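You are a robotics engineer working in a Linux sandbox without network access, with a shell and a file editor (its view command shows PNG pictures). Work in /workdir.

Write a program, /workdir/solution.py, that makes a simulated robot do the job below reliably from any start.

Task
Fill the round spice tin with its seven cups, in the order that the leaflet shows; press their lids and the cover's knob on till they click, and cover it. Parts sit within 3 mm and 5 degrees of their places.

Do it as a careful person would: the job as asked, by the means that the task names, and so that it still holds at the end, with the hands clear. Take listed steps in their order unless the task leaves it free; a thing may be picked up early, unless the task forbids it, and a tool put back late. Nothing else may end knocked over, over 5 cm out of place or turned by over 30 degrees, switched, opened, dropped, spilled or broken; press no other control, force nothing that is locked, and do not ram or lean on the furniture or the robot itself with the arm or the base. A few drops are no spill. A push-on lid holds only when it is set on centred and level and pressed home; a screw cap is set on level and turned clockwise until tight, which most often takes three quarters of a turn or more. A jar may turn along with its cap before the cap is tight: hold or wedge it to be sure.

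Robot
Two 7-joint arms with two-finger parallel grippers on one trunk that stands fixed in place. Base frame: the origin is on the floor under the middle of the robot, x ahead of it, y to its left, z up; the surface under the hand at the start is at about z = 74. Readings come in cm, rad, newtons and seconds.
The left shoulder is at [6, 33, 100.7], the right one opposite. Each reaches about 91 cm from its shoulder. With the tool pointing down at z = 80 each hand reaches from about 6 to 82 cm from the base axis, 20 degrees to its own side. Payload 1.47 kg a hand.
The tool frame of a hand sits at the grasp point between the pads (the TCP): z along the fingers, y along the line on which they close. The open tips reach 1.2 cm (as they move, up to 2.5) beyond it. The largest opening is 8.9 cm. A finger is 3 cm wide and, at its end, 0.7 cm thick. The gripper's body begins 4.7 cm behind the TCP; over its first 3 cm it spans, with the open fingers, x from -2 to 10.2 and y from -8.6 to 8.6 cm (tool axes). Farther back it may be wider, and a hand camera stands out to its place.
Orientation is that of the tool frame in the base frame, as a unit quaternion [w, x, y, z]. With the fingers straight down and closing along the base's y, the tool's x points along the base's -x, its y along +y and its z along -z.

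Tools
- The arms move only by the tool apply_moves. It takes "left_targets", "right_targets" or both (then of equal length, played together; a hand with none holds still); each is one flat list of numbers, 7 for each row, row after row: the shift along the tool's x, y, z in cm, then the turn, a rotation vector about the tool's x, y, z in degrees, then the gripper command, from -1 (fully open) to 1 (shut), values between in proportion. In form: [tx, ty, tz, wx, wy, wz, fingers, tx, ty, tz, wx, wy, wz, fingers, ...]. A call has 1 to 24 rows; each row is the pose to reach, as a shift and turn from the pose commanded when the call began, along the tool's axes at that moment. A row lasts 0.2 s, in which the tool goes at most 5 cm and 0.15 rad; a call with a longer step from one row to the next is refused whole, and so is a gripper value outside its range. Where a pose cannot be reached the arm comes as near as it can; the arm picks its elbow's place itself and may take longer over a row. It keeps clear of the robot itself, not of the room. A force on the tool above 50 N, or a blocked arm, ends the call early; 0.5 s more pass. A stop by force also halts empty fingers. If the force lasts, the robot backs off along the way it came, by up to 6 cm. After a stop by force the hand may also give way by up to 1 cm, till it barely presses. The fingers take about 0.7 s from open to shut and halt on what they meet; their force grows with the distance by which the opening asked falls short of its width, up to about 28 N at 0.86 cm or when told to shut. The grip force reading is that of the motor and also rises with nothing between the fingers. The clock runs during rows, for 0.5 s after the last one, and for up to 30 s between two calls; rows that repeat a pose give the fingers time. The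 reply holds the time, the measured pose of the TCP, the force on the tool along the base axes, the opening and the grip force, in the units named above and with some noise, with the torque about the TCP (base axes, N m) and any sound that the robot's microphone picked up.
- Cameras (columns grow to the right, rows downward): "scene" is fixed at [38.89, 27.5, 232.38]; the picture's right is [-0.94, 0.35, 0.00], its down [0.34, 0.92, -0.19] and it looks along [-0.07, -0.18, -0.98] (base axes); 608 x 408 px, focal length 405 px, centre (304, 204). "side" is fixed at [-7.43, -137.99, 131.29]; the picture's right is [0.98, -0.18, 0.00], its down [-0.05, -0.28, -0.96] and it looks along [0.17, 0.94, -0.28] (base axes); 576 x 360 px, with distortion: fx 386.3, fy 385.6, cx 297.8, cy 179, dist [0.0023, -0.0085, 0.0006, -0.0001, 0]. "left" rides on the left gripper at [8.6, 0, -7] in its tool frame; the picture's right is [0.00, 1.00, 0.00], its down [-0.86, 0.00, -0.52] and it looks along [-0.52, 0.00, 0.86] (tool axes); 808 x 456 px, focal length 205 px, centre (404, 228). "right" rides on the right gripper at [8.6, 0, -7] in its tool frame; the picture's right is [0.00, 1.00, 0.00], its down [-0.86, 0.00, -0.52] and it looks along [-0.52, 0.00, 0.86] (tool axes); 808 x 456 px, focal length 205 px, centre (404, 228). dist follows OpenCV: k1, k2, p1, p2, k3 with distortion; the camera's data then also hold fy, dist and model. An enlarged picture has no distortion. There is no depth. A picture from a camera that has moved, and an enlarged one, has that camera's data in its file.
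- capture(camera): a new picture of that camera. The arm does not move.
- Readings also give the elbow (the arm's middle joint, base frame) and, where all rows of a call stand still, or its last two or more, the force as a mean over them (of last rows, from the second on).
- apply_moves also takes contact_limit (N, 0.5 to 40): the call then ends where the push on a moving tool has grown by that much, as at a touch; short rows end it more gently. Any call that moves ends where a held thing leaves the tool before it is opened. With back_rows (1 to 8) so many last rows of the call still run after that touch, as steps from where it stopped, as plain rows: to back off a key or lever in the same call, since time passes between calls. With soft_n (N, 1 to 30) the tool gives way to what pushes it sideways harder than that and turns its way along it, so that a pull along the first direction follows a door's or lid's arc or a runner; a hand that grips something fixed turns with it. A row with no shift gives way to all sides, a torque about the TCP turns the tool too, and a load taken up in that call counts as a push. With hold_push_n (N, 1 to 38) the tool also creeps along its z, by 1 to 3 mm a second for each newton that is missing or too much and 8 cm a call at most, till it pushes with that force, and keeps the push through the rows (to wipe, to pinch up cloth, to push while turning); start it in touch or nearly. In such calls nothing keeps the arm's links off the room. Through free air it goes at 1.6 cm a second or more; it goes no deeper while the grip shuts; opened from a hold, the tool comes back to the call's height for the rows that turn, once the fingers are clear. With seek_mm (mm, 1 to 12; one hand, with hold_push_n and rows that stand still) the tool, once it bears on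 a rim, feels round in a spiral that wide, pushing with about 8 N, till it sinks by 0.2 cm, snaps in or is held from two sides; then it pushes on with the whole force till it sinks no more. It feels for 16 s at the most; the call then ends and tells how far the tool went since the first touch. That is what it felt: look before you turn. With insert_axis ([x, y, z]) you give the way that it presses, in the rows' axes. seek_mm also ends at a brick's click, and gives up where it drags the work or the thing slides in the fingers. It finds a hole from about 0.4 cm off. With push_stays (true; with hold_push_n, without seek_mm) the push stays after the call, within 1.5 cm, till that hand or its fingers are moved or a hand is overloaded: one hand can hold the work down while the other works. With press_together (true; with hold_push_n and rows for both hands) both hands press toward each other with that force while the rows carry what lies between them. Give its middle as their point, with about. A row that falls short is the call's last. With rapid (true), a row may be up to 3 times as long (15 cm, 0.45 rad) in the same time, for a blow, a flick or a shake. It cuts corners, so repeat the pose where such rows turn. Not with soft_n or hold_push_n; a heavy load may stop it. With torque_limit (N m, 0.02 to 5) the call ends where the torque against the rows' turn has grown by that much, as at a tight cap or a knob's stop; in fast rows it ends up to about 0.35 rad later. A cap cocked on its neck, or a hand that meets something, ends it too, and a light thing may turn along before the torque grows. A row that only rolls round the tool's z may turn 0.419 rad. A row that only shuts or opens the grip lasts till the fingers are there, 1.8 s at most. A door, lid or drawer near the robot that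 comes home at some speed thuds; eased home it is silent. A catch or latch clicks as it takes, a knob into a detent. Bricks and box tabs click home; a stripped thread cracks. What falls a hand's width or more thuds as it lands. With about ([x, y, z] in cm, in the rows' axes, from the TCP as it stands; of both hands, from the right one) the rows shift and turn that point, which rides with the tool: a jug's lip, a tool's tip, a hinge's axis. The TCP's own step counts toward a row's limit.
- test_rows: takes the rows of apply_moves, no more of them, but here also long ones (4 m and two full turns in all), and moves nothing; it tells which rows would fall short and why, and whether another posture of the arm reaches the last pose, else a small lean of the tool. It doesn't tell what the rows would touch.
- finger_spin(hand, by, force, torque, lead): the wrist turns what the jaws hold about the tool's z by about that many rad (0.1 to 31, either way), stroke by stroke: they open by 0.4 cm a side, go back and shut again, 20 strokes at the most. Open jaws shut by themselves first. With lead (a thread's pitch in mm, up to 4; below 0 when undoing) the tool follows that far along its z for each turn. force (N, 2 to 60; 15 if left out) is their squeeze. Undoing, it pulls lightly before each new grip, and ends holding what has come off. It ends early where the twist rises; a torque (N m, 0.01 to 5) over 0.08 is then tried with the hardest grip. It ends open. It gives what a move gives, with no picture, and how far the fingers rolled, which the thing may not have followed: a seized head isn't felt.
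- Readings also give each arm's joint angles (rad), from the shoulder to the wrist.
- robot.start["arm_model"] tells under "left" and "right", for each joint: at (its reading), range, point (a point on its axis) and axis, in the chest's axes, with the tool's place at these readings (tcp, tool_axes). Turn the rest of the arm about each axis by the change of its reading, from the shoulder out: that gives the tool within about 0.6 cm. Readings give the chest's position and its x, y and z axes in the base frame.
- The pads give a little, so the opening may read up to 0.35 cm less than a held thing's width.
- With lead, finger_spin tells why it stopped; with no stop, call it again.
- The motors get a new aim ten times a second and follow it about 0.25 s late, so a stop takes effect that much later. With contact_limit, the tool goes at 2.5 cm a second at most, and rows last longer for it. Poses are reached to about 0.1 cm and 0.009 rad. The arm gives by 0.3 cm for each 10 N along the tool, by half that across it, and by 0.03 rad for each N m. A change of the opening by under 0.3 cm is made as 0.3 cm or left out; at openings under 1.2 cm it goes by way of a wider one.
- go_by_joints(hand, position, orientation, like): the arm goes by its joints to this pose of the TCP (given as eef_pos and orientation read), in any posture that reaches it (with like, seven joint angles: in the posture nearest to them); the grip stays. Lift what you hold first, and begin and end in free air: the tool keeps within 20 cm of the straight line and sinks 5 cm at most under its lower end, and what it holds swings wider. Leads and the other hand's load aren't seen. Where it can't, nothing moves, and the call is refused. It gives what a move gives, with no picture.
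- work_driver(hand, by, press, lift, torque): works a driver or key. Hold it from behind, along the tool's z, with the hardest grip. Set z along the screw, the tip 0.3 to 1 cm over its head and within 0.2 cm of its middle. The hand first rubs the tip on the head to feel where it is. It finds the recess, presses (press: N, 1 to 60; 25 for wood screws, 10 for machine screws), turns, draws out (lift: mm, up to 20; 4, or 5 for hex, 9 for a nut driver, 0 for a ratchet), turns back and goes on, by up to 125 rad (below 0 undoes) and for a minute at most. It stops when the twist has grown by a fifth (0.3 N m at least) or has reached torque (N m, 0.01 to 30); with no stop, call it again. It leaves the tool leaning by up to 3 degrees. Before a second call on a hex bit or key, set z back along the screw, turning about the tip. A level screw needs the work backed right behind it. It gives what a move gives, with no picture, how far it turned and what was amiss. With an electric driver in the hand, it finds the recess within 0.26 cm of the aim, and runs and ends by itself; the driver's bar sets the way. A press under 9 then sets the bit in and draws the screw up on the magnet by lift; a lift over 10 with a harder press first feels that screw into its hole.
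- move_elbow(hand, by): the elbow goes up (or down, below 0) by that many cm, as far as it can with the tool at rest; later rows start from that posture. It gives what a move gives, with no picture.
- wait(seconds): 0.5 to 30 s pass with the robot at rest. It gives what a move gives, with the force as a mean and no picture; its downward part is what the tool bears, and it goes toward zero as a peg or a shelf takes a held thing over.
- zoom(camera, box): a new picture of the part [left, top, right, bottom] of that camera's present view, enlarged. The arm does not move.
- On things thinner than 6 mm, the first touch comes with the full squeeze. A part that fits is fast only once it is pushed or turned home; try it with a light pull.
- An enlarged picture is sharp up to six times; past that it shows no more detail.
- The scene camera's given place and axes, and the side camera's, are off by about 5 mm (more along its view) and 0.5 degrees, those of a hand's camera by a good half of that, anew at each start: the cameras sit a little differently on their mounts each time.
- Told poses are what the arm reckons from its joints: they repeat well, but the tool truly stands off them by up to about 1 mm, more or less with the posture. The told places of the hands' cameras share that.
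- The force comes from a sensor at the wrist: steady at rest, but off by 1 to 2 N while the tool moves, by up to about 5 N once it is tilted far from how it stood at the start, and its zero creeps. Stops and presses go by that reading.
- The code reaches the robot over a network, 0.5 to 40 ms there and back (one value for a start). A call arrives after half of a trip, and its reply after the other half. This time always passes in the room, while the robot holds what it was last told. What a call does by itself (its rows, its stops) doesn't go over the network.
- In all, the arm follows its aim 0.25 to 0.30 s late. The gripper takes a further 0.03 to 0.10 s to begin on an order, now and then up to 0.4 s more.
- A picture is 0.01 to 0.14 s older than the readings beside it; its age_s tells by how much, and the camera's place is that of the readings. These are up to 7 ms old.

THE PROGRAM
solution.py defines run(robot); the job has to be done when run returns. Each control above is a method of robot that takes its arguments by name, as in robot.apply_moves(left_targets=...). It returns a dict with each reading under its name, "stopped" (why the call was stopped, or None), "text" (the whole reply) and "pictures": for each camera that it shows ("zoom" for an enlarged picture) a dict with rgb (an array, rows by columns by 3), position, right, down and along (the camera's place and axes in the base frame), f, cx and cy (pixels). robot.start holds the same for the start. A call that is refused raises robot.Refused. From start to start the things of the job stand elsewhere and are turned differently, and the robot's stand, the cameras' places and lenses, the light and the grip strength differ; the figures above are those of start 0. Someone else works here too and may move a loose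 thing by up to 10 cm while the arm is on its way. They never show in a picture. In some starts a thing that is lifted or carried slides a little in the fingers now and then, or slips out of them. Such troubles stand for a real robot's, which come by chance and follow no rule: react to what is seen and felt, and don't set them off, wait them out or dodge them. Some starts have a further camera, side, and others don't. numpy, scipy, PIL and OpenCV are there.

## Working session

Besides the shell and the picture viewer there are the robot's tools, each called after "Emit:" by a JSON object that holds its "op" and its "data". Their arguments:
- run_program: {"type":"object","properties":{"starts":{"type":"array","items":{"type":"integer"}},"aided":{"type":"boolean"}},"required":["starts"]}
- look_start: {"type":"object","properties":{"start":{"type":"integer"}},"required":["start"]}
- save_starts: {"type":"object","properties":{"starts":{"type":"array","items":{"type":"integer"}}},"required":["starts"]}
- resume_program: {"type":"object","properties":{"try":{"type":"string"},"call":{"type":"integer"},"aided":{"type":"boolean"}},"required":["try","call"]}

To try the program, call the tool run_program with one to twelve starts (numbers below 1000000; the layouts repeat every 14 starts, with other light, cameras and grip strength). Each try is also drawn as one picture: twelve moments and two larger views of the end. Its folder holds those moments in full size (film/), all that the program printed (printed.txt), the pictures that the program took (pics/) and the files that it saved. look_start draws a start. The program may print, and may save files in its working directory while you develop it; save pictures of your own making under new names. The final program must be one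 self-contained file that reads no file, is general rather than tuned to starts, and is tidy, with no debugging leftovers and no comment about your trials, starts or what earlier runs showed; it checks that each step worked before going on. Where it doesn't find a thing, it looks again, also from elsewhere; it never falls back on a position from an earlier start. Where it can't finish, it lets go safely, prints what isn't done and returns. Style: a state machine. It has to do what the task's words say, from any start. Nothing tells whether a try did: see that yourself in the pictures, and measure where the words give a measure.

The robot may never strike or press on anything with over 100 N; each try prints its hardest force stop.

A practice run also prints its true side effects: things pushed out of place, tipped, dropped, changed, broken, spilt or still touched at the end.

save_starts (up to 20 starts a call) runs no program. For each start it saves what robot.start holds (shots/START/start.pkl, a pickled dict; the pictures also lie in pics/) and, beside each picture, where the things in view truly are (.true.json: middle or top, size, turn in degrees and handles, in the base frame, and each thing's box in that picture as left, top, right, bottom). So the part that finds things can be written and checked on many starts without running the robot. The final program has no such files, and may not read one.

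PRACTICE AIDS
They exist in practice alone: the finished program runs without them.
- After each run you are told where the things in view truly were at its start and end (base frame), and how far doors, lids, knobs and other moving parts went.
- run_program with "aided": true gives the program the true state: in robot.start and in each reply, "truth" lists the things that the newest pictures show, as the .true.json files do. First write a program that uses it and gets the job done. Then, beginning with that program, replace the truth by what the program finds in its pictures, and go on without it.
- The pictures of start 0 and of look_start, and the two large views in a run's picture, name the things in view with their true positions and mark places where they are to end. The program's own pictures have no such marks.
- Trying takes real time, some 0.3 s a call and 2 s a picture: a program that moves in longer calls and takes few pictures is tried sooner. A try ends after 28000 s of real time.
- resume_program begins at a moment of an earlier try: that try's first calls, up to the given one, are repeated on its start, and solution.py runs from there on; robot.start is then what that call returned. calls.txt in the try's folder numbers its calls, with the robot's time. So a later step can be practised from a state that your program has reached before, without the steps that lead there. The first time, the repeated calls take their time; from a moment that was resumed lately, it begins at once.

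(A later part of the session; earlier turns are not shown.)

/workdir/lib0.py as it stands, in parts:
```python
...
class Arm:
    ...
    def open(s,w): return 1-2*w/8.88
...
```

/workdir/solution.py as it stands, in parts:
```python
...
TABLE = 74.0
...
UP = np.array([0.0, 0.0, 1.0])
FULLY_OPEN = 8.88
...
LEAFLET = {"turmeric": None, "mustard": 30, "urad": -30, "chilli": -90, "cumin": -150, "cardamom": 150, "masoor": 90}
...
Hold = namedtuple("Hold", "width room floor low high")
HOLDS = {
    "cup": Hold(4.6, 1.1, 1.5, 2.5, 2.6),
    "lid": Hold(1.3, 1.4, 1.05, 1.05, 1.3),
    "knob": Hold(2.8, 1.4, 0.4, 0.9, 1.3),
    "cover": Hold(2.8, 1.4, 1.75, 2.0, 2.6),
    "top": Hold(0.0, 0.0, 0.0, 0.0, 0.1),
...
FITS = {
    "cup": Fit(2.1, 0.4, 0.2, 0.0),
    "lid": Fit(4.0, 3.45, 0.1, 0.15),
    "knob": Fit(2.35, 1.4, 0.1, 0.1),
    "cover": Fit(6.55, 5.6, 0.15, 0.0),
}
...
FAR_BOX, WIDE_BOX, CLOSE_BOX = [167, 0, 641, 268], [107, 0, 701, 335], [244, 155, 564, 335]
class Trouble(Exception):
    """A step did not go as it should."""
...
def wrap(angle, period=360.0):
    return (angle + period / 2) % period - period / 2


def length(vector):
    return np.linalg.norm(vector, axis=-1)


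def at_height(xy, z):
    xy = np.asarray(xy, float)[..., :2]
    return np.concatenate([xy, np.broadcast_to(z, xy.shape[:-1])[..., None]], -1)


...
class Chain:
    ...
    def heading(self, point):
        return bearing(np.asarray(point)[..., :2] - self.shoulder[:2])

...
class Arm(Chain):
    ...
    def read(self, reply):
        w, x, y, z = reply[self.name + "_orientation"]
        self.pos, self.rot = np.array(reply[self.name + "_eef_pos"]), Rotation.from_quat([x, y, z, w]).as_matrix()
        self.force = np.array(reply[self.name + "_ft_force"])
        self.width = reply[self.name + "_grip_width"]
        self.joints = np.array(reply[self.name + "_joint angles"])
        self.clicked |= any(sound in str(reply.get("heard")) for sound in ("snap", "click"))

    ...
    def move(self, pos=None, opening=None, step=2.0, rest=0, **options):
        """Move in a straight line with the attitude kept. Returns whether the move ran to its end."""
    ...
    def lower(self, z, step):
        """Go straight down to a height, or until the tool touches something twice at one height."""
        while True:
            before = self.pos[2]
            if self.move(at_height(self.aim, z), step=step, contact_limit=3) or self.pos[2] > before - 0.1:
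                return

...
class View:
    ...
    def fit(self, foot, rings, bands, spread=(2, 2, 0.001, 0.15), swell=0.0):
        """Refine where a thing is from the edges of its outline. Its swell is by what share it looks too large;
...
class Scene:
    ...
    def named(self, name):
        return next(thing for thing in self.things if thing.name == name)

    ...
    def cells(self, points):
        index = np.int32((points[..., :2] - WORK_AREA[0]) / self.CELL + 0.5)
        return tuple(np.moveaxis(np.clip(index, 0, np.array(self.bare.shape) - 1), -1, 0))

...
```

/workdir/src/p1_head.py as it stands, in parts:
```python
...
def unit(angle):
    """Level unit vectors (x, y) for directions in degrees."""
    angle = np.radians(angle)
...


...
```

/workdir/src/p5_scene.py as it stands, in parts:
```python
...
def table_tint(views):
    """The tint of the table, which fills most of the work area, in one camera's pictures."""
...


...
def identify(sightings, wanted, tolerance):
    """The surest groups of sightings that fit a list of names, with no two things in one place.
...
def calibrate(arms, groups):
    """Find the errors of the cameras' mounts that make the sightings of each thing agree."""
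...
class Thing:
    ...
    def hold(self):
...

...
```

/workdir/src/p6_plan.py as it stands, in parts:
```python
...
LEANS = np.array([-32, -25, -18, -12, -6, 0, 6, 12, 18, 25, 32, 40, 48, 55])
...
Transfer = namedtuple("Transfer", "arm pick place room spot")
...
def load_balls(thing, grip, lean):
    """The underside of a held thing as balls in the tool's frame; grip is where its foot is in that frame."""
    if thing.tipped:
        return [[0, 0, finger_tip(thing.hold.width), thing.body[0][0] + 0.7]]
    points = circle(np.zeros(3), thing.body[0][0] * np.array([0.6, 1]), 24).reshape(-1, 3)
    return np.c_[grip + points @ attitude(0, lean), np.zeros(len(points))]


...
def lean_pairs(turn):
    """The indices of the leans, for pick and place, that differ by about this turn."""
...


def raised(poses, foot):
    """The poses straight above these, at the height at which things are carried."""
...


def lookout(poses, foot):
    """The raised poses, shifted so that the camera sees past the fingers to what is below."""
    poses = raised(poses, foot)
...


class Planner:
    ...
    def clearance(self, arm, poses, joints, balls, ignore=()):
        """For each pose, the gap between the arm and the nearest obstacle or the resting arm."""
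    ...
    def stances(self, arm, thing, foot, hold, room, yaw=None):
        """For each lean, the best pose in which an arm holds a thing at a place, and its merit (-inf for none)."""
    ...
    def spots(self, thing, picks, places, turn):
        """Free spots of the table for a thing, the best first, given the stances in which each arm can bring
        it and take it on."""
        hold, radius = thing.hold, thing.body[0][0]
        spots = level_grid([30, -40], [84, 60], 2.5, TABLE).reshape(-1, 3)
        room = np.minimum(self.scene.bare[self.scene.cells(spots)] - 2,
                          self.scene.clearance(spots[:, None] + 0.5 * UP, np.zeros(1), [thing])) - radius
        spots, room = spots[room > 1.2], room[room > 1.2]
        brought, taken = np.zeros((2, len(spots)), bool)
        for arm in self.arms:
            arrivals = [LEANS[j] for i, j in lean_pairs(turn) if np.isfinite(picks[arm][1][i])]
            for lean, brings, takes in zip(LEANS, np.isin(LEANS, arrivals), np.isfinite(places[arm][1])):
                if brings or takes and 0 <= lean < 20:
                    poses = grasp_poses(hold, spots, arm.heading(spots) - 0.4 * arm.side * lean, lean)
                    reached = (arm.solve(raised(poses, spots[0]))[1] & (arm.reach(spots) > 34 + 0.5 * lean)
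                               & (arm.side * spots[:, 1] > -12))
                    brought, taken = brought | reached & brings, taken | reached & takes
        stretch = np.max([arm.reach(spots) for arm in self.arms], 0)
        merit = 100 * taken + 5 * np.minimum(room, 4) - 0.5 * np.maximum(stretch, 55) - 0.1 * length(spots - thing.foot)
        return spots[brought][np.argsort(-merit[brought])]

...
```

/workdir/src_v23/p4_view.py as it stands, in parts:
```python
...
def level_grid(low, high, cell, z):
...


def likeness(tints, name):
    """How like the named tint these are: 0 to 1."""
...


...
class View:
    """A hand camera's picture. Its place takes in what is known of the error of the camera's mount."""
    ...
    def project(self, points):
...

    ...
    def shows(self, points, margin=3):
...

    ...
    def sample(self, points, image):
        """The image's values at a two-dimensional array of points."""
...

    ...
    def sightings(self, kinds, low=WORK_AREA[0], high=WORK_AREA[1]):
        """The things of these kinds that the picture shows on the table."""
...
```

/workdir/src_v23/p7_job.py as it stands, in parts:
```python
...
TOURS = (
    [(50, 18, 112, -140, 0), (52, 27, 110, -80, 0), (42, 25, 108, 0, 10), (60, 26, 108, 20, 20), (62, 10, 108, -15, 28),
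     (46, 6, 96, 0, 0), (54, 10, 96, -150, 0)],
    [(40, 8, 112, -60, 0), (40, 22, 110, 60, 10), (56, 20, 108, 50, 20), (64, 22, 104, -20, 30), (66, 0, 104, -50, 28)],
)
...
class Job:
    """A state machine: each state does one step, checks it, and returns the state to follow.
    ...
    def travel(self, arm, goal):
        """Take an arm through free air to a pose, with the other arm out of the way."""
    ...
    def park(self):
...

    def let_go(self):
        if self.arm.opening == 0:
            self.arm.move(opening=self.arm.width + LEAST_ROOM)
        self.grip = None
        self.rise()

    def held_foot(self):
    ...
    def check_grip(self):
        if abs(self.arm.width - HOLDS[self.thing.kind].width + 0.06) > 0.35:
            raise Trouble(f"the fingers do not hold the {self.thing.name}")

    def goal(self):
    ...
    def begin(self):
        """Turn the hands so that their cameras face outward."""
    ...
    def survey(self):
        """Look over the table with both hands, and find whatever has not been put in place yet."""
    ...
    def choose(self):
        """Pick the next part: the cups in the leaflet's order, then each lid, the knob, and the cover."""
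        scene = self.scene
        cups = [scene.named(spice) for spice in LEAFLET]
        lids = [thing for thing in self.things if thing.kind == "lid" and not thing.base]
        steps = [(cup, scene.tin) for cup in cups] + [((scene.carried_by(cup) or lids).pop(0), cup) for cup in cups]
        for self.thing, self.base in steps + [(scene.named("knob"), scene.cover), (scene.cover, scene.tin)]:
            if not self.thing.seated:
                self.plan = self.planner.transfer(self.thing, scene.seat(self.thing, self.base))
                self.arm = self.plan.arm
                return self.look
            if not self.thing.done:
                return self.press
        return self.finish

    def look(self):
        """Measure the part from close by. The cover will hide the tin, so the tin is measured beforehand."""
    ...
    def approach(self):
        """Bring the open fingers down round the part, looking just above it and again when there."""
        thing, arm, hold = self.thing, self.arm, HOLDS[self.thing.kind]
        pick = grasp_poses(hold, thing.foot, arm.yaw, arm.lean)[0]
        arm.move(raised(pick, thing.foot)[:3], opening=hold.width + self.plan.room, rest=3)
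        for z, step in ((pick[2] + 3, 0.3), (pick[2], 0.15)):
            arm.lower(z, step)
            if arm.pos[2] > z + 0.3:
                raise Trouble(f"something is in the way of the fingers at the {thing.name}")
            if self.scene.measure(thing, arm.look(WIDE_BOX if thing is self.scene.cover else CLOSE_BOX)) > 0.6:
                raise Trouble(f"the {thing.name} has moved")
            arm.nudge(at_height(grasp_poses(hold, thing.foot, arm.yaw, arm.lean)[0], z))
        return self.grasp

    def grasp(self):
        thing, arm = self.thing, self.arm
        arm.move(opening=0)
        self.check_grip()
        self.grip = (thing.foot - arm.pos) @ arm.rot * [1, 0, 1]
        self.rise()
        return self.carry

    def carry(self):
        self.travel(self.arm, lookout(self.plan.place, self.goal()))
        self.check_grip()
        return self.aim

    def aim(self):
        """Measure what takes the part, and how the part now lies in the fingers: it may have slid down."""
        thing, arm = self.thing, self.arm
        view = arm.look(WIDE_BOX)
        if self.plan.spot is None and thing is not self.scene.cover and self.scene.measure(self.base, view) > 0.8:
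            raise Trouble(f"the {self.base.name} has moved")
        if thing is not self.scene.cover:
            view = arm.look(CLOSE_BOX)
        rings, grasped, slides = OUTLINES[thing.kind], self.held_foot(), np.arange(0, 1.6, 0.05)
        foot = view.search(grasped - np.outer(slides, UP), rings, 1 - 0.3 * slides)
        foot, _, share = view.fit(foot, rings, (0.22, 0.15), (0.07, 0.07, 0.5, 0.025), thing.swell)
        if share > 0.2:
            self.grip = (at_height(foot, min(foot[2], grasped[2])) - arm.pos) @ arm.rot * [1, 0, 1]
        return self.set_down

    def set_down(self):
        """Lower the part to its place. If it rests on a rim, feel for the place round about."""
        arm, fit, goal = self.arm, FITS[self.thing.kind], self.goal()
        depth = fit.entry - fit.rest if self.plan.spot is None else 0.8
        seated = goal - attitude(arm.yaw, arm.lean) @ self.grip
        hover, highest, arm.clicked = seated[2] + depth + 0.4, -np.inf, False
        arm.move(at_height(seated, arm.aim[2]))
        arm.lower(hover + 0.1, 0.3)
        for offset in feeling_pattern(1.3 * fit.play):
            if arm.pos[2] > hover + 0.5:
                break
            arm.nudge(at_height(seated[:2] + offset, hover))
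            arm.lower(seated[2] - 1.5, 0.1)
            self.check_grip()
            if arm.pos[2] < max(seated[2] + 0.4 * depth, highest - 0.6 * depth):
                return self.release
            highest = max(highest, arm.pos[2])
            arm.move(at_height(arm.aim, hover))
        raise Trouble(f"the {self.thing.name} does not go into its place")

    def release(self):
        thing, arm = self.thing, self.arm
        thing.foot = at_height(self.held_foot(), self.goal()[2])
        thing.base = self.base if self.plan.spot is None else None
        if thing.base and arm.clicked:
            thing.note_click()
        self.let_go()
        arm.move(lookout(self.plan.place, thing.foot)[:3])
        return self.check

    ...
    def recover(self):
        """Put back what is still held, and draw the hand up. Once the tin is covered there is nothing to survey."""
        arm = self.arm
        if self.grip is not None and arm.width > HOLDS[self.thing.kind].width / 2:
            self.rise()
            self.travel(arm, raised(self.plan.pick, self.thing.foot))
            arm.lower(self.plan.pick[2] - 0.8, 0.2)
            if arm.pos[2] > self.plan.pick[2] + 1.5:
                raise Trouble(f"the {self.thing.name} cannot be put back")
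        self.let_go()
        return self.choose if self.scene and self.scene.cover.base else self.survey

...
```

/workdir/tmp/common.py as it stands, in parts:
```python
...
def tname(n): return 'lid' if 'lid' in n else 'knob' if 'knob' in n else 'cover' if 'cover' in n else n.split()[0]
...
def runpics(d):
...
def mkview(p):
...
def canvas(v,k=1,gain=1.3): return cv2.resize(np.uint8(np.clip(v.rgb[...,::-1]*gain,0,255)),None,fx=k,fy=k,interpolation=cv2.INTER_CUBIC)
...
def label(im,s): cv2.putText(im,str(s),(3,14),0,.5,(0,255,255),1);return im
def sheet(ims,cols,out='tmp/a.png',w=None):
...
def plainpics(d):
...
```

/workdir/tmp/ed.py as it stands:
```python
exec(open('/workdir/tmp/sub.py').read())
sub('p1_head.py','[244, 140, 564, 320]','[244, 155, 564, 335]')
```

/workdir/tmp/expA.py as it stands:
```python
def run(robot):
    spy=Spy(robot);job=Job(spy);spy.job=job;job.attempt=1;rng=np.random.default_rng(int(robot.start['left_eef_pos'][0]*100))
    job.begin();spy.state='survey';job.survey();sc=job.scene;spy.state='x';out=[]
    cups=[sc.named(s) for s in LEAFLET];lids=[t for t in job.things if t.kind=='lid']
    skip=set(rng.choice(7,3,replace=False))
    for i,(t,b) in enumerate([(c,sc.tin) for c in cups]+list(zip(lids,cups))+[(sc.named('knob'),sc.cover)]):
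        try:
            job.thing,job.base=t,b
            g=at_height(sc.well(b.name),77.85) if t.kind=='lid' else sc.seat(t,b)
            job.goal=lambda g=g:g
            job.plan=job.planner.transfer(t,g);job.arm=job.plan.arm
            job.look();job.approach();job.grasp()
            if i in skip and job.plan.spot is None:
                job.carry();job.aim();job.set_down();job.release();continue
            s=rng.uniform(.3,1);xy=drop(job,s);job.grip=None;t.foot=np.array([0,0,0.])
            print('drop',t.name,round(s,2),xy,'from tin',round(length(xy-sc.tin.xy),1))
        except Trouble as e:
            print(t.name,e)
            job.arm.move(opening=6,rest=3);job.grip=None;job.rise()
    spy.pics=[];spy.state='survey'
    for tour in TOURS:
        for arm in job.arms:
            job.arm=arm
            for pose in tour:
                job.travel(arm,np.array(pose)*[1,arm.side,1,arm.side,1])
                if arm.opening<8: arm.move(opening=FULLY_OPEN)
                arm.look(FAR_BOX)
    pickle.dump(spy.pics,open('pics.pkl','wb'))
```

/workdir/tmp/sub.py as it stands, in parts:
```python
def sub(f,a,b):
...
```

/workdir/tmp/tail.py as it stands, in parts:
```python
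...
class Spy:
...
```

```bash
cd /workdir && python3 - <<'E'
exec(open('/workdir/tmp/sub.py').read())
sub('p6_plan.py','''        return spots[brought][np''','''        if thing.tipped:
            merit += 2 * np.minimum(length(spots - self.scene.tin.foot), 26)
            brought &= (length(spots - thing.foot) > 6) | (turn != 0)
        return spots[brought][np''')
sub('p7_job.py','''                return self.look
''','''                return self.straddle if self.thing.tipped else self.look
''')
sub('p7_job.py','''    def grasp(self):
''','''    def straddle(self):
        """Bring the open fingers down round a part that lies on its side."""
        thing, arm, pick = self.thing, self.arm, self.plan.pick
        self.travel(arm, raised(pick, thing.foot))
        arm.move(opening=thing.hold.width + self.plan.room, rest=3)
        self.descend(pick[2], 0.15)
        return self.grasp

    def grasp(self):
''')
sub('p7_job.py','''            arm.lower(z, step)
            if arm.pos[2] > z + 0.3:
                raise Trouble(f"something is in the way of the fingers at the {thing.name}")
''','''            self.descend(z, step)
''')
sub('p7_job.py','''    def let_go(self):
''','''    def descend(self, z, step):
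        self.arm.lower(z, step)
        if self.arm.pos[2] > z + 0.3:
            raise Trouble(f"something is in the way of the fingers at the {self.thing.name}")

    def let_go(self):
''')
sub('p7_job.py','''        self.check_grip()
        return self.aim
''','''        self.check_grip()
        return self.aim if self.plan.spot is None else self.put_aside

    def put_aside(self):
        """Set the part down on the table. If it had tipped over, a new survey tells how it stands now."""
        thing, arm, place = self.thing, self.arm, self.plan.place
        arm.move(at_height(place, arm.aim[2]))
        self.descend(place[2] + 2, 0.3)
        arm.lower(place[2] - 1, 0.1)
        thing.foot, thing.base = self.plan.spot, None
        self.let_go()
        arm.move(lookout(place, thing.foot)[:3])
        return self.survey if thing.tipped else self.check
''')
sub('p7_job.py','if self.plan.spot is None and thing is not self.scene.cover and self','if thing is not self.scene.cover and self')
sub('p7_job.py','''        arm, fit, goal = self.arm, FITS[self.thing.kind], self.goal()
        depth = fit.entry - fit.rest if self.plan.spot is None else 0.8
        seated = goal - attitude''','''        arm, fit = self.arm, FITS[self.thing.kind]
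        depth = fit.entry - fit.rest
        seated = self.goal() - attitude''')
sub('p7_job.py','''        thing.foot = at_height(self.held_foot(), self.goal()[2])
        thing.base = self.base if self.plan.spot is None else None
        if thing.base and arm.clicked:
''','''        thing.foot, thing.base = at_height(self.held_foot(), self.goal()[2]), self.base
        if arm.clicked:
''')
sub('p7_job.py','self.thing, self.arm, HOLDS[self.thing.kind]','self.thing, self.arm, self.thing.hold')
sub('p7_job.py','''        if abs(self.arm.width - HOLDS[self.thing.kind].width + 0.06) > 0.35:''','''        if abs(self.arm.width - self.thing.hold.width + 0.06) > (0.9 if self.thing.tipped else 0.35):''')
sub('p7_job.py','HOLDS[self.thing.kind].width / 2','self.thing.hold.width / 2')
E
cat > tmp/lay.py <<'E'


def lay(job,thing,rng):
    """test rig: lay an upright part on its side at a random spot"""
    pl,sc=job.planner,job.scene;job.thing=thing;job.base=None
    keep=HOLDS[thing.kind];h=Hold(keep.width,keep.room,.4,1.9,2.0) if thing.kind=='cup' else Hold(2.8,1.4,.4,1.6,1.7)
    HOLDS[thing.kind]=h
    try:
        picks={a:pl.stances(a,thing,thing.foot,h,h.room) for a in job.arms}
        opts=[(t,i,j,a) for t in (90,-90,65,-65) for i,j in lean_pairs(t) for a in job.arms if np.isfinite(picks[a][1][i])]
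        for k in range(120 if opts else 0):
            spot=np.r_[rng.uniform(36,80),rng.uniform(-32,40),TABLE]
            if sc.bare[sc.cells(spot)]<5 or sc.clearance(spot[None,None]+.5*UP,np.zeros(1),[thing])[0]<4: continue
            rng.shuffle(opts);opts.sort(key=lambda o:(abs(o[0])<80,o[0]>0))
            st={a:pl.stances(a,thing,spot,h,2,a.heading(spot)+rng.uniform(-130,130)*(1 if k%2 else .4)) for a in job.arms}
            o=[o for o in opts if np.isfinite(st[o[3]][1][o[2]])]
            if o: break
        else: print('cannot lay',thing.name);return
        t,i,j,a=o[0];job.arm=a;job.plan=Transfer(a,picks[a][0][i],st[a][0][j],h.room,spot)
        job.travel(a,raised(job.plan.pick,thing.foot));a.move(opening=h.width+h.room,rest=3);job.descend(job.plan.pick[2],.3);job.grasp()
    finally: HOLDS[thing.kind]=keep
    thing.tipped=True;job.carry();job.put_aside();thing.yaw=job.plan.place[3]+(180 if t>0 else 0)
    print('laid',thing.name,spot,wrap(thing.yaw),LEANS[i],LEANS[j])
def run(robot):
    spy=Spy(robot);job=Job(spy);spy.job=job;spy.state='survey';job.attempt=1
    rng=np.random.default_rng(int(robot.start['left_eef_pos'][0]*100))
    try:
        job.begin();job.survey()
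        for n in rng.permutation([*LEAFLET,'knob']):
            try: lay(job,job.scene.named(n),rng)
            except (Trouble,spy.Refused) as e: print(n,e);job.recover()
        job.park();print('laid at call',spy.n);spy.state='data'
        for tour in TOURS:
            for arm in job.arms:
                for pose in tour:
                    job.travel(arm,np.array(pose)*[1,arm.side,1,arm.side,1])
                    if arm.opening<8: arm.move(opening=FULLY_OPEN)
                    arm.look(FAR_BOX)
        job.park()
    finally:
        for p in spy.pics:
            a=next(a for a in job.arms if a.name==p['arm']);p['tint'],p['mount']=a.table_tint,a.mount_error
        pickle.dump(spy.pics,open('pics.pkl','wb'))
E
sh tmp/build.sh; cat tmp/lay.py >> solution.py; python3 -c "import solution"
```

```text
(no output)
```

Emit:
{"op": "run_program", "data": {"starts": [202,203,205,208], "aided": true}}

```text
start 202: the program ran to its end; ended at 440 s after 266 calls; force stops 0; side effects: none; picture: runs/024_start202/film.png
truly, at the start (base frame, cm): turmeric cup middle [71.7, 18.2, 76.0], turned 96.0 degrees; chilli powder cup middle [64.2, 7.9, 76.0], turned -77.0 degrees; urad dal cup middle [59.7, 0.1, 76.0], turned 97.0 degrees; mustard seed cup middle [53.9, 16.1, 76.0], turned 108.0 degrees; masoor dal cup middle [42.4, 4.5, 76.0], turned -171.0 degrees; cardamom cup middle [63.1, 15.2, 76.0], turned 88.0 degrees; cumin cup middle [57.4, 6.8, 76.0], turned 107.0 degrees; big steel cover middle [65.7, 57.1, 75.2], turned 101.0 degrees; window cup lid middle [38.1, 60.0, 75.0], turned -152.0 degrees; window cup lid middle [44.6, 29.9, 75.0], turned 38.0 degrees; window cup lid middle [44.3, 44.0, 75.0], turned -8.0 degrees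; window cup lid middle [73.9, 10.0, 75.0], turned 111.0 degrees; window cup lid middle [69.0, -1.6, 75.0], turned 81.0 degrees; window cup lid middle [80.5, 18.1, 75.0], turned 107.0 degrees; window cup lid middle [38.5, 15.3, 75.0], turned 158.0 degrees; black cover knob middle [87.5, 7.7, 75.4], turned -98.0 degrees
truly, at the end (base frame, cm): turmeric cup middle [48.9, 6.2, 76.3], turned 87.0 degrees; chilli powder cup middle [38.3, 24.2, 76.3], turned 57.0 degrees; urad dal cup middle [54.8, 19.0, 76.3], turned 95.0 degrees; mustard seed cup middle [46.4, -12.1, 76.3], turned 96.0 degrees; masoor dal cup middle [42.4, 4.5, 76.0], turned -171.0 degrees; cardamom cup middle [53.6, -18.7, 76.3], turned 85.0 degrees; cumin cup middle [57.9, 11.4, 76.3], turned -164.0 degrees; big steel cover middle [65.7, 57.1, 75.2], turned 101.0 degrees; window cup lid middle [38.1, 60.0, 75.0], turned -152.0 degrees; window cup lid middle [44.6, 29.9, 75.0], turned 38.0 degrees; window cup lid middle [44.3, 44.0, 75.0], turned -8.0 degrees; window cup lid middle [73.9, 10.0, 75.0], turned 111.0 degrees; window cup lid middle [69.0, -1.6, 75.0], turned 81.0 degrees; window cup lid middle [80.5, 18.1, 75.0], turned 107.0 degrees; window cup lid middle [38.5, 15.3, 75.0], turned 158.0 degrees; black cover knob middle [38.3, -11.0, 75.4], turned -78.0 degrees
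laid knob [ 38.09 -10.36  74.  ] 15.51129834867396 48 -25
masoor no clear way for the right arm
laid chilli [37.94 24.91 74.  ] -33.54245240572254 48 -32
laid cardamom [ 52.64 -18.76  74.  ] -5.086296915914517 48 -25
laid mustard [ 45.23 -12.09  74.  ] 6.435145337085629 40 -32
laid turmeric [48.43  6.59 74.  ] -3.261071106072535 55 -25
laid cumin [57.62 12.37 74.  ] -73.10008162011304 48 -25
laid urad [52.53 18.73 74.  ] 3.979237584970946 40 -12
laid at call 192

start 203: the program ran to its end; ended at 391 s after 242 calls; force stops 0; side effects: none; picture: runs/024_start203/film.png
truly, at the start (base frame, cm): turmeric cup middle [43.2, -1.2, 76.0], turned -31.0 degrees; chilli powder cup middle [67.7, -22.5, 76.0], turned 91.0 degrees; urad dal cup middle [32.9, -0.6, 76.0], turned 14.0 degrees; mustard seed cup middle [49.6, 25.4, 76.0], turned -140.0 degrees; masoor dal cup middle [58.2, -22.0, 76.0], turned 81.0 degrees; cardamom cup middle [31.4, -13.4, 76.0], turned 9.0 degrees; cumin cup middle [48.3, -13.4, 76.0], turned 159.0 degrees; big steel cover middle [68.2, 33.1, 75.2], turned 89.0 degrees; window cup lid middle [37.2, 20.4, 75.0], turned -51.0 degrees; window cup lid middle [57.8, 48.3, 75.0], turned -71.0 degrees; window cup lid middle [45.7, 43.1, 75.0], turned 75.0 degrees; window cup lid middle [60.6, -13.8, 75.0], turned -26.0 degrees; window cup lid middle [45.0, -21.4, 75.0], turned -168.0 degrees; window cup lid middle [74.7, -5.1, 75.0], turned 97.0 degrees; window cup lid middle [73.9, -15.8, 75.0], turned -178.0 degrees; black cover knob middle [87.4, -18.2, 75.4], turned 153.0 degrees
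truly, at the end (base frame, cm): turmeric cup middle [79.1, -20.1, 76.3], turned -111.0 degrees; chilli powder cup middle [40.2, 0.1, 76.3], turned -172.0 degrees; urad dal cup middle [36.5, -18.0, 76.3], turned 175.0 degrees; mustard seed cup middle [52.0, -4.7, 76.3], turned -85.0 degrees; masoor dal cup middle [58.2, -22.0, 76.0], turned 81.0 degrees; cardamom cup middle [31.4, -13.4, 76.0], turned 9.0 degrees; cumin cup middle [37.6, 13.3, 76.3], turned -77.0 degrees; big steel cover middle [68.2, 33.1, 75.2], turned 89.0 degrees; window cup lid middle [37.2, 20.4, 75.0], turned -51.0 degrees; window cup lid middle [57.8, 48.3, 75.0], turned -71.0 degrees; window cup lid middle [45.7, 43.1, 75.0], turned 75.0 degrees; window cup lid middle [60.6, -13.8, 75.0], turned -26.0 degrees; window cup lid middle [45.0, -21.4, 75.0], turned -168.0 degrees; window cup lid middle [74.7, -5.1, 75.0], turned 97.0 degrees; window cup lid middle [73.9, -15.8, 75.0], turned -178.0 degrees; black cover knob middle [65.7, -23.3, 75.3], turned 179.0 degrees
laid turmeric [ 79.98 -20.86  74.  ] 159.3142413055695 -32 40
masoor no clear way for the right arm
laid chilli [39.99 -0.48 74.  ] 97.22260665857084 48 -32
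cardamom it found no way there; nothing moved
laid mustard [53.07 -4.43 74.  ] -175.08909799297123 -32 40
laid cumin [36.52 12.97 74.  ] 12.068902369853475 40 -32
laid urad [ 36.57 -19.52  74.  ] 83.32380145185965 48 -25
laid knob [ 65.75 -23.07  74.  ] 77.94530916623648 48 -32
laid at call 168

start 205: the program ran to its end; ended at 420 s after 256 calls; force stops 0; side effects: none; picture: runs/024_start205/film.png
truly, at the start (base frame, cm): turmeric cup middle [39.7, 16.1, 76.0], turned 155.0 degrees; chilli powder cup middle [67.1, -1.1, 76.0], turned 98.0 degrees; urad dal cup middle [45.0, -10.4, 76.0], turned -31.0 degrees; mustard seed cup middle [44.2, -0.1, 76.0], turned -12.0 degrees; masoor dal cup middle [55.6, -18.6, 76.0], turned -90.0 degrees; cardamom cup middle [70.6, -22.1, 76.0], turned -82.0 degrees; cumin cup middle [35.0, -5.7, 76.0], turned 7.0 degrees; big steel cover middle [69.4, 42.7, 75.2], turned 86.0 degrees; window cup lid middle [47.8, 36.8, 75.0], turned 85.0 degrees; window cup lid middle [55.3, 52.2, 75.0], turned 3.0 degrees; window cup lid middle [40.0, 26.1, 75.0], turned -2.0 degrees; window cup lid middle [80.8, -19.7, 75.0], turned 179.0 degrees; window cup lid middle [55.9, -8.2, 75.0], turned -127.0 degrees; window cup lid middle [65.0, -9.1, 75.0], turned 58.0 degrees; window cup lid middle [75.1, -10.4, 75.0], turned 72.0 degrees; black cover knob middle [58.5, -0.2, 75.4], turned 82.0 degrees
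truly, at the end (base frame, cm): turmeric cup middle [45.6, 10.6, 76.0], turned 153.0 degrees; chilli powder cup middle [39.6, -17.0, 76.3], turned 91.0 degrees; urad dal cup middle [46.5, 22.0, 76.3], turned 49.0 degrees; mustard seed cup middle [44.3, -0.2, 76.0], turned -12.0 degrees; masoor dal cup middle [70.1, -4.8, 76.3], turned -7.0 degrees; cardamom cup middle [38.4, 9.3, 76.3], turned -66.0 degrees; cumin cup middle [61.5, -0.2, 76.3], turned 129.0 degrees; big steel cover middle [69.4, 42.7, 75.2], turned 86.0 degrees; window cup lid middle [47.8, 36.8, 75.0], turned 85.0 degrees; window cup lid middle [55.3, 52.2, 75.0], turned 3.0 degrees; window cup lid middle [40.0, 26.1, 75.0], turned -2.0 degrees; window cup lid middle [80.8, -19.7, 75.0], turned 179.0 degrees; window cup lid middle [55.9, -8.2, 75.0], turned -127.0 degrees; window cup lid middle [65.0, -9.1, 75.0], turned 58.0 degrees; window cup lid middle [75.1, -10.4, 75.0], turned 72.0 degrees; black cover knob middle [51.5, 3.7, 75.4], turned 9.0 degrees
laid knob [51.69  3.66 74.  ] -79.37228631810322 55 -18
laid cardamom [37.51  8.41 74.  ] 22.483380785279394 48 -25
laid cumin [60.71 -0.89 74.  ] 48.03611849164872 48 -6
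laid chilli [ 37.69 -16.22  74.  ] 0.2047555542263808 25 -32
turmeric the fingers do not hold the turmeric
laid masoor [70.36 -3.37 74.  ] -96.0853076580766 -32 40
mustard no clear way for the left arm
laid urad [45.79 22.77 74.  ] -40.58393547385867 55 -18
laid at call 182

start 208: the program ran to its end; ended at 428 s after 257 calls; force stops 0; side effects: none; picture: runs/024_start208/film.png
truly, at the start (base frame, cm): turmeric cup middle [47.8, -14.3, 76.0], turned 96.0 degrees; chilli powder cup middle [73.3, -5.0, 76.0], turned 95.0 degrees; urad dal cup middle [50.3, -22.8, 76.0], turned 100.0 degrees; mustard seed cup middle [46.4, -2.6, 76.0], turned 116.0 degrees; masoor dal cup middle [61.8, -21.1, 76.0], turned -92.0 degrees; cardamom cup middle [79.2, -19.8, 76.0], turned -131.0 degrees; cumin cup middle [60.1, -5.5, 76.0], turned -34.0 degrees; big steel cover middle [69.8, 34.3, 75.2], turned 95.0 degrees; window cup lid middle [44.4, 32.3, 75.0], turned 111.0 degrees; window cup lid middle [41.5, 41.0, 75.0], turned 160.0 degrees; window cup lid middle [51.2, 42.6, 75.0], turned 143.0 degrees; window cup lid middle [66.2, -13.0, 75.0], turned 99.0 degrees; window cup lid middle [71.6, -23.6, 75.0], turned 100.0 degrees; window cup lid middle [80.6, -6.7, 75.0], turned -172.0 degrees; window cup lid middle [91.2, -19.0, 75.0], turned -74.0 degrees; black cover knob middle [44.5, -24.8, 75.4], turned 63.0 degrees
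truly, at the end (base frame, cm): turmeric cup middle [39.6, 18.4, 76.3], turned 156.0 degrees; chilli powder cup middle [40.5, -0.7, 76.3], turned 128.0 degrees; urad dal cup middle [50.3, 19.8, 76.3], turned 47.0 degrees; mustard seed cup middle [46.4, -2.6, 76.0], turned 116.0 degrees; masoor dal cup middle [52.0, -14.7, 76.3], turned -101.0 degrees; cardamom cup middle [38.5, -19.0, 76.3], turned 38.0 degrees; cumin cup middle [42.4, -9.4, 76.3], turned -102.0 degrees; big steel cover middle [69.8, 34.3, 75.2], turned 95.0 degrees; window cup lid middle [44.4, 32.3, 75.0], turned 111.0 degrees; window cup lid middle [41.5, 41.0, 75.0], turned 160.0 degrees; window cup lid middle [51.2, 42.6, 75.0], turned 143.0 degrees; window cup lid middle [66.2, -13.0, 75.0], turned 99.0 degrees; window cup lid middle [71.6, -23.6, 75.0], turned 100.0 degrees; window cup lid middle [80.6, -6.7, 75.0], turned -172.0 degrees; window cup lid middle [91.2, -19.0, 75.0], turned -74.0 degrees; black cover knob middle [51.4, 29.2, 75.4], turned 44.0 degrees
mustard no clear way for the left arm
laid knob [51.74 29.7  74.  ] -46.18885662467565 55 -18
laid urad [49.65 20.47 74.  ] -43.856933826175094 55 -18
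laid cumin [41.93 -9.65 74.  ] -11.980269775424603 55 -25
laid chilli [39.36 -1.3  74.  ] 38.02668554754766 55 -18
laid cardamom [ 38.74 -20.35  74.  ] 127.06891968890602 55 -18
laid turmeric [40.37 19.74 74.  ] -113.76213570536441 -32 40
laid masoor [ 51.02 -14.42  74.  ] -10.478673901624575 48 -25
laid at call 183
```

```bash
cd /workdir && cat > tmp/ly.py <<'E'
exec(open('/workdir/tmp/common.py').read())
import re
def lyingset(d):
    P=[p for p in runpics(d) if p['state']=='data'];V=[mkview(p) for p in P];T={}
    Y={m[0]:float(m[1]) for m in re.findall(r'laid (\w+) \[.*\] (\S+)',open(f'/workdir/runs/{d}/printed.txt').read())}
    for p in P:
        for t in p['truth']:
            n=tname(t['name'])
            if n in Y:
                y=Y[n]
                if n!='knob': y+=wrap(t['yaw']+90-y,180)
                T[n]=(np.array(t['centre']),y,t['tilt'],t['yaw'])
    return P,V,T
def crop(v,c,R=5,S=200):
    u,w=np.int32(v.project(c));r=int(R*v.focal/((c-v.told_place)@v.told_axes[:,2]))
    im=np.pad(canvas(v),((300,300),(300,300),(0,0)));return cv2.resize(im[w+300-r:w+300+r,u+300-r:u+300+r],(S,S),interpolation=cv2.INTER_CUBIC)
E
python3 - <<'E'
exec(open('/workdir/tmp/ly.py').read())
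ims=[]
for s in (202,203,205,208):
    P,V,T=lyingset(f'024_start{s}');print({k:(round(v[1]),v[2]) for k,v in T.items()})
    for n in ('knob','mustard','urad'):
        if n not in T or n=='urad' and s!=205: continue
        L=[label(crop(v,T[n][0],3.2 if n=='knob' else 5,160),i) for i,v in enumerate(V) if v.shows(T[n][0],25)][:10]
        ims+=L+[L[0]*0]*(10-len(L))
sheet(ims,10)
E
```

```text
{'turmeric': (-3, 90), 'chilli': (-33, 90), 'urad': (5, 90), 'mustard': (6, 90), 'cardamom': (-5, 90), 'cumin': (-74, 90), 'knob': (16, 90)}
{'turmeric': (159, 90), 'chilli': (98, 90), 'urad': (85, 90), 'mustard': (-175, 90), 'cumin': (13, 90), 'knob': (78, 76)}
{'chilli': (1, 90), 'urad': (-41, 90), 'masoor': (-97, 90), 'cardamom': (24, 90), 'cumin': (39, 90), 'knob': (-79, 90)}
{'turmeric': (-114, 90), 'chilli': (38, 90), 'urad': (-43, 90), 'masoor': (-11, 90), 'cardamom': (128, 90), 'cumin': (-12, 90), 'knob': (-46, 90)}
```

View /workdir/tmp/a.png

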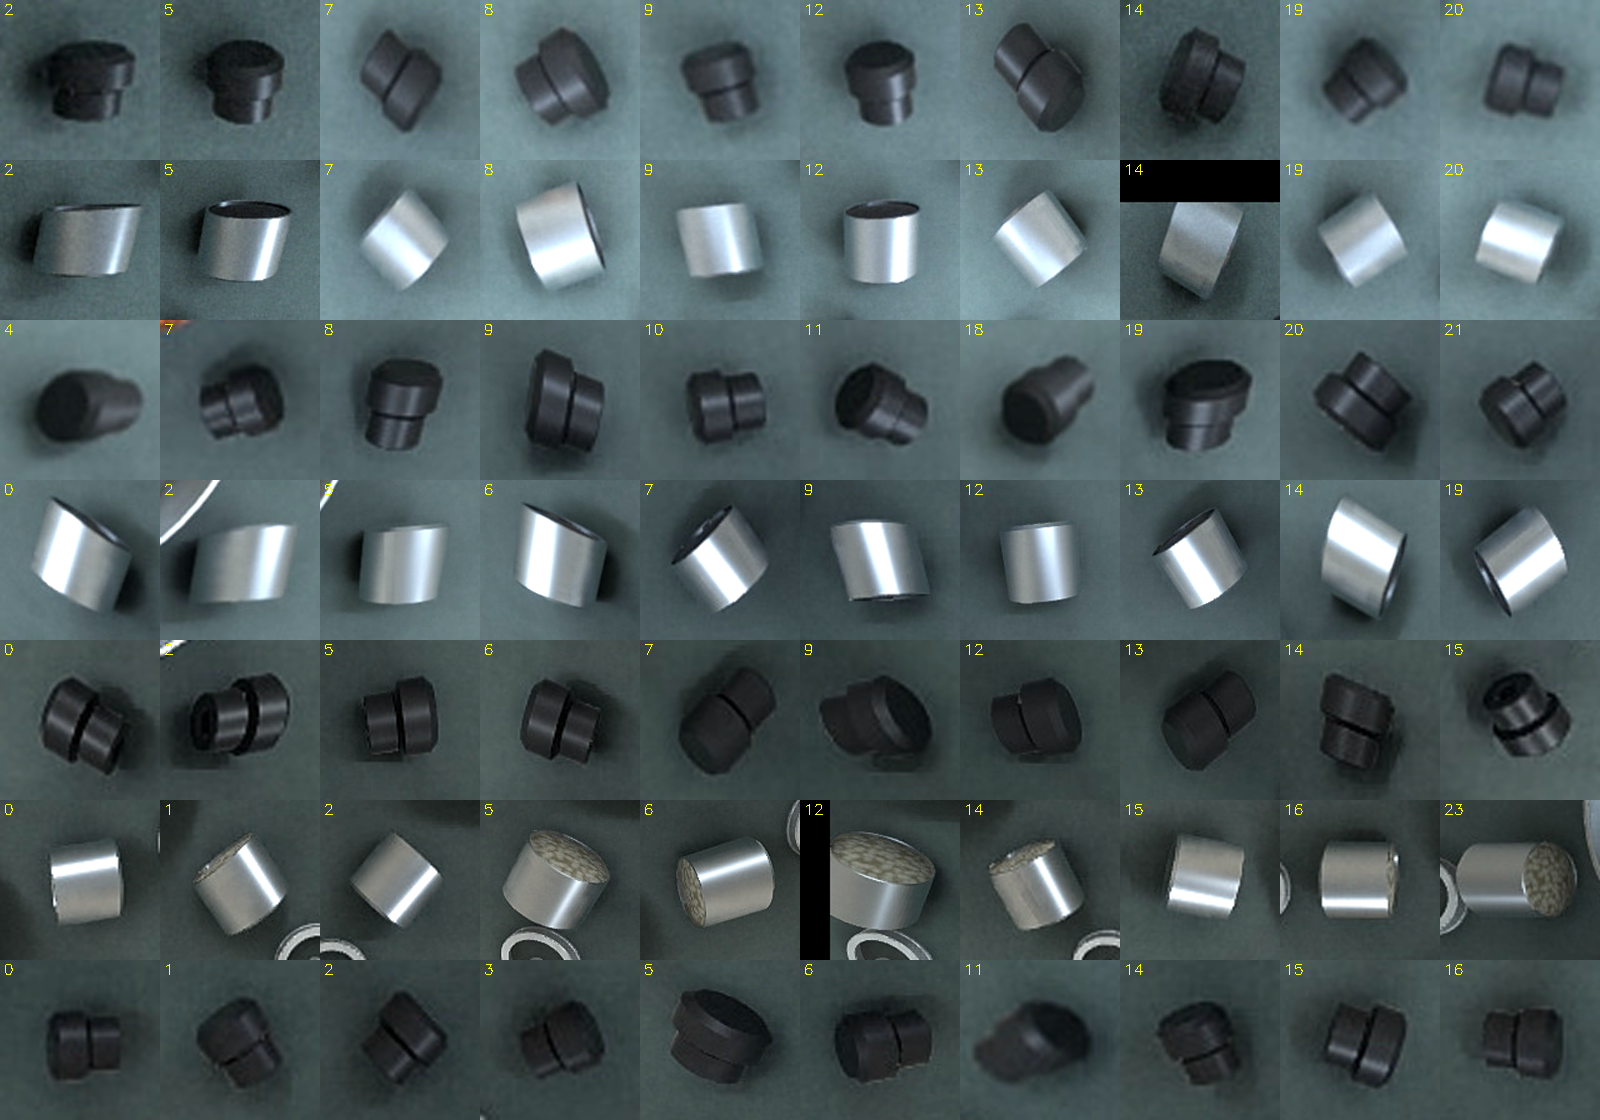

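```bash
cd /workdir && cat > tmp/n1.py <<'E'
exec(open('/workdir/tmp/ly.py').read())
PROF={'cup':[(2.3,-2,2)],'knob':[(1.4,-0.6,0.75),(1.03,-1.9,0)]}
def realset(s,xy,yaw):
    P=plainpics(f'023_start{s}');arms={}
    V=[]
    for p in P[:14]+P[-24:]:
        a=arms.setdefault(p['position'][1]>0,FA());a.pos=np.array([0,0,300.]);a.rot=np.eye(3);a.width=8.8;a.mount_error=np.zeros(7)
        p=dict(p,rgb=cv2.imread(p['file'])[...,::-1]);v=View(p,a);v.rgb=p['rgb'];v.fingers[:]=0;V.append(v)
    for i in (*range(7),*range(14,21),*range(28,33)): V[i].arm=arms[True]
    for i in (*range(7,14),*range(21,28),*range(33,38)): V[i].arm=arms[False]
    for a in arms.values(): a.table_tint=table_tint([v for v in V[:14] if v.arm is a])
    S=[s for v in V[:14] for s in v.sightings(['cup','lid'])]
    for tol in (1.6,.5): calibrate(list(arms.values()),identify(S,[*LEAFLET,*['lid']*7],tol))
    return None,V[14:],{'masoor':(np.r_[xy,76.3],yaw,90,0)}
def sets():
    for s in (202,203,205,208): yield s,lyingset(f'024_start{s}')
    yield 304,realset(304,(47.6,.1),-62)
    yield 305,realset(305,(61.8,-20.2),99)
def score(kind,V,mode,cell=0.15):
    R=PROF[kind][0][0];grid=level_grid([25,-45],[95,60],cell,TABLE);yaws=np.arange(0,360 if kind=='knob' else 180,5)
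    S=np.zeros((len(yaws),*grid.shape[:2]),np.float32)
    off=level_grid([-27.,-27],[27.5,27.5],1,0)[...,:2]*cell
    if mode==0: ims=[np.float32(np.clip(v.tints[...,0]-v.arm.table_tint[0],-1,.6))*(1 if kind=='cup' else -1) for v in V]
    elif kind=='cup': ims=[np.float32(np.clip(v.tints[...,0]-v.arm.table_tint[0],-.2,.5)) for v in V]
    else: ims=[np.float32(likeness(v.tints-v.arm.table_tint,'black')) for v in V]
    for h in (0,.45,.7,.9):
        pts=grid+R*(1+h)*UP;sh=[v.shows(pts) for v in V]
        C=np.float32(sum(v.sample(pts,im)*s for v,im,s in zip(V,ims,sh))/(sum(sh)+.1))
        for i,y in enumerate(yaws):
            al,rad=off@unit(y),np.hypot(off@unit(y+90),h*R)
            d=np.min([np.maximum(rad-r,np.maximum(a-al,al-b)) for r,a,b in PROF[kind]],0)
            k=-d*np.exp(-(d/.3)**2);k=np.where(k>0,k/k[k>0].sum(),-k/k[k<0].sum())
            S[i]+=cv2.filter2D(C,-1,np.float32(k))/4
    return grid,yaws,S
if __name__=='__main__':
  for s,(P,V,T) in sets():
    for kind in ('cup','knob'):
        for mode in (0,1):
            if kind=='knob' and 'knob' not in T: continue
            g,yaws,S=score(kind,V,mode);M=S.max(0);pk=np.argwhere(M==cv2.dilate(M,np.ones((31,31))));pk=sorted(map(tuple,pk),key=lambda p:-M[p])
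            o=[]
            for p in pk[:(len(T)+2 if kind=='cup' else 3)]:
                n=min(T,key=lambda n:length((T[n][0]-g[p])[:2]));e=length((T[n][0]-g[p])[:2]);i=S[:,p[0],p[1]].argmax()
                loc=S[:,max(p[0]-12,0):p[0]+12,max(p[1]-12,0):p[1]+12].max((1,2));alt=loc[abs(wrap(yaws-yaws[i],180 if kind=='cup' else 360))>40].max()
                o.append(f'{M[p]:.3f}'+(f'/{alt:.3f} {n[:4]} {e:.1f} {wrap(yaws[i]-T[n][1],180 if kind=="cup" else 360):.0f}' if e<3 else f' {g[p][:2].round()}'))
            print(s,kind,mode,' | '.join(o))
E
time python3 tmp/n1.py
```

```text
202 cup 0 0.455/0.359 turm 0.1 -2 | 0.452/0.363 urad 0.1 0 | 0.374/0.340 chil 0.1 3 | 0.362/0.272 must 0.1 -1 | 0.346/0.288 cumi 0.1 -1 | 0.318/0.252 card 0.1 -5 | 0.214 [84. 54.] | 0.181 [88. 57.] | 0.167 [43.  5.]
202 cup 1 0.319/0.259 turm 0.1 -2 | 0.305/0.243 urad 0.2 0 | 0.282/0.222 must 0.1 -1 | 0.267/0.255 chil 0.1 3 | 0.260/0.204 card 0.1 -5 | 0.240/0.201 cumi 0.1 4 | 0.134 [ 92. -15.] | 0.127 [82. 37.] | 0.120 [ 95. -33.]
202 knob 0 0.544 [84. 48.] | 0.524 [ 81. -14.] | 0.381 [46.  7.]
202 knob 1 0.485/0.442 knob 0.6 -6 | 0.325 [63. 32.] | 0.310 [ 95. -29.]
203 cup 0 0.429/0.354 cumi 0.2 2 | 0.422/0.327 must 0.0 0 | 0.402/0.312 chil 0.1 2 | 0.321/0.263 urad 0.0 0 | 0.281/0.238 turm 0.2 -4 | 0.209 [82. 29.] | 0.167 [ 80. -42.] | 0.150 [81. 25.]
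203 cup 1 0.310/0.248 must 0.1 0 | 0.306/0.266 cumi 0.2 2 | 0.287/0.225 chil 0.1 2 | 0.242/0.201 urad 0.0 0 | 0.232/0.204 turm 0.2 1 | 0.131 [ 80. -42.] | 0.122 [82. 28.] | 0.121 [ 58. -22.]
203 knob 0 0.611 [ 69. -39.] | 0.407 [ 57. -44.] | 0.392 [ 56. -37.]
203 knob 1 0.538/0.516 knob 0.1 -3 | 0.274 [ 69. -38.] | 0.230 [61.  4.]
205 cup 0 0.414/0.342 card 0.2 1 | 0.390/0.370 urad 0.2 1 | 0.364/0.295 cumi 0.2 1 | 0.339/0.264 chil 0.2 -1 | 0.314/0.249 maso 0.2 2 | 0.197 [87. 33.] | 0.185 [45. 11.] | 0.165 [ 80. -38.]
205 cup 1 0.318/0.302 urad 0.2 1 | 0.317/0.280 card 0.2 1 | 0.267/0.228 cumi 0.2 1 | 0.257/0.213 chil 0.1 -6 | 0.255/0.200 maso 0.0 2 | 0.130 [ 80. -38.] | 0.125 [64. 48.] | 0.125 [76. 44.]
205 knob 0 0.554 [ 69. -35.] | 0.405 [ 56. -39.] | 0.370 [87. 28.]
205 knob 1 0.487/0.413 knob 0.4 4 | 0.308 [ 69. -34.] | 0.243 [58. 18.]
208 cup 0 0.438/0.358 chil 0.1 2 | 0.409/0.344 cumi 0.2 2 | 0.395/0.346 urad 0.0 -2 | 0.381/0.305 turm 0.1 -1 | 0.334/0.256 maso 0.0 1 | 0.331/0.251 card 0.2 2 | 0.227 [83. 31.] | 0.162 [83. 27.] | 0.155 [ 89. -39.]
208 cup 1 0.312/0.266 cumi 0.2 -3 | 0.305/0.270 urad 0.0 -2 | 0.293/0.239 turm 0.1 -1 | 0.286/0.249 chil 0.1 2 | 0.268/0.211 maso 0.2 1 | 0.259/0.202 card 0.2 -3 | 0.130 [83. 31.] | 0.125 [83. 16.] | 0.124 [ 89. -39.]
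208 knob 0 0.610 [ 79. -37.] | 0.410 [ 66. -43.] | 0.390 [ 65. -37.]
208 knob 1 0.446/0.398 knob 0.6 1 | 0.284 [ 78. -36.] | 0.242 [60. 13.]
304 cup 0 0.396/0.333 maso 0.1 2 | 0.240 [69. 15.] | 0.200 [88. 37.]
304 cup 1 0.295/0.259 maso 0.1 -3 | 0.190 [69. 15.] | 0.152 [81. 42.]
305 cup 0 0.323/0.261 maso 0.1 1 | 0.252 [66.  5.] | 0.209 [83. 26.]
305 cup 1 0.256/0.207 maso 0.1 1 | 0.193 [66.  5.] | 0.142 [ 80. -45.]
real	1m34.524s
user	1m33.852s
sys	0m2.666s
```

```bash
cd /workdir && cat > tmp/n2.py <<'E'
__name__='x'
exec(open('/workdir/tmp/n1.py').read())
def sc(kind,V,c,levels,sig,cell=0.15):
    R=PROF[kind][0][0];grid=level_grid(c-7,c+7,cell,TABLE);yaws=np.arange(0,360 if kind=='knob' else 180,5)
    S=np.zeros((len(yaws),*grid.shape[:2]),np.float32)
    off=level_grid([-27.,-27],[27.5,27.5],1,0)[...,:2]*cell
    for h in levels:
        pts=grid+R*(1+h)*UP;sh=[v.shows(pts) for v in V];tt=[v.sample(pts,v.tints)-v.arm.table_tint for v in V]
        C=np.float32(sum((np.clip(t[...,0],-.2,.5)/.7 if kind=='cup' else likeness(t,'black'))*s for t,s in zip(tt,sh))/(sum(sh)+.1))
        for i,y in enumerate(yaws):
            al,rad=off@unit(y),np.hypot(off@unit(y+90),h*R)
            d=np.min([np.maximum(rad-r,np.maximum(a-al,al-b)) for r,a,b in PROF[kind]],0)
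            k=-d*np.exp(-(d/sig)**2);k=np.where(k>0,k/k[k>0].sum(),-k/k[k<0].sum())
            S[i]+=cv2.filter2D(C,-1,np.float32(k))/len(levels)
    loc=S[:,30:-30,30:-30].max((1,2));i=loc.argmax();per=180 if kind=='cup' else 360
    return loc[i],loc[abs(wrap(yaws-yaws[i],per))>60].max()/loc[i],yaws[i]
D=list(sets())
for levels in ((0,.45,.7,.9),(0,.7,.9,.97),(0.,.3,.6),(.5,.85,.95)):
  for sig in (.2,.3,.45):
    for kind in ('cup','knob'):
        R=np.array([(*sc(kind,V,t[0],levels,sig),t[1]) for s,(P,V,T) in D for n,t in T.items() if (n=='knob')==(kind=='knob')])
        print(levels,sig,kind,'min',R[:,0].min().round(2),'ratio',np.sort(R[:,1])[-3:],'err',abs(wrap(R[:,2]-R[:,3],180 if kind=='cup' else 360)).max().round())
for s,(P,V,T) in D:
    for n,(c,y,_,_) in T.items():
        if n=='knob': continue
        o=[]
        for e in (0,180):
            ax=at_height(unit(y+e),0.);side=np.cross(ax,UP)
            pts=c+2*ax+np.array([[a*side+b*UP for a in (-.8,0,.8)] for b in (-.4,.3,1)])
            w=np.array([max(0,(v.told_place-c-2*ax)@ax/length(v.told_place-c)-.1)*v.shows(pts).all() for v in V])
            t=np.array([np.median(v.sample(pts,v.tints).reshape(-1,3),0)-v.arm.table_tint for v in V])
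            o.append(f'w{w.sum():.2f} {(w@t)/(w.sum()+1e-9)}')
        print(s,n,c[:2],round(y),*o)
E
time python3 tmp/n2.py 2>&1 | tail -60
```

```text
Traceback (most recent call last):
  File "/workdir/tmp/n2.py", line 2, in <module>
    exec(open('/workdir/tmp/n1.py').read())
    ~~~~^^^^^^^^^^^^^^^^^^^^^^^^^^^^^^^^^^^
  File "<string>", line 1, in <module>
  File "<string>", line 1, in <module>
  File "<string>", line 4, in <module>
  File "/workdir/src/p5_scene.py", line 58, in <module>
    @dataclass(eq=False)
     ~~~~~~~~~^^^^^^^^^^
AttributeError: 'NoneType' object has no attribute '__dict__'. Did you mean: '__dir__'?
real	0m0.351s
user	0m0.518s
sys	0m0.036s
```

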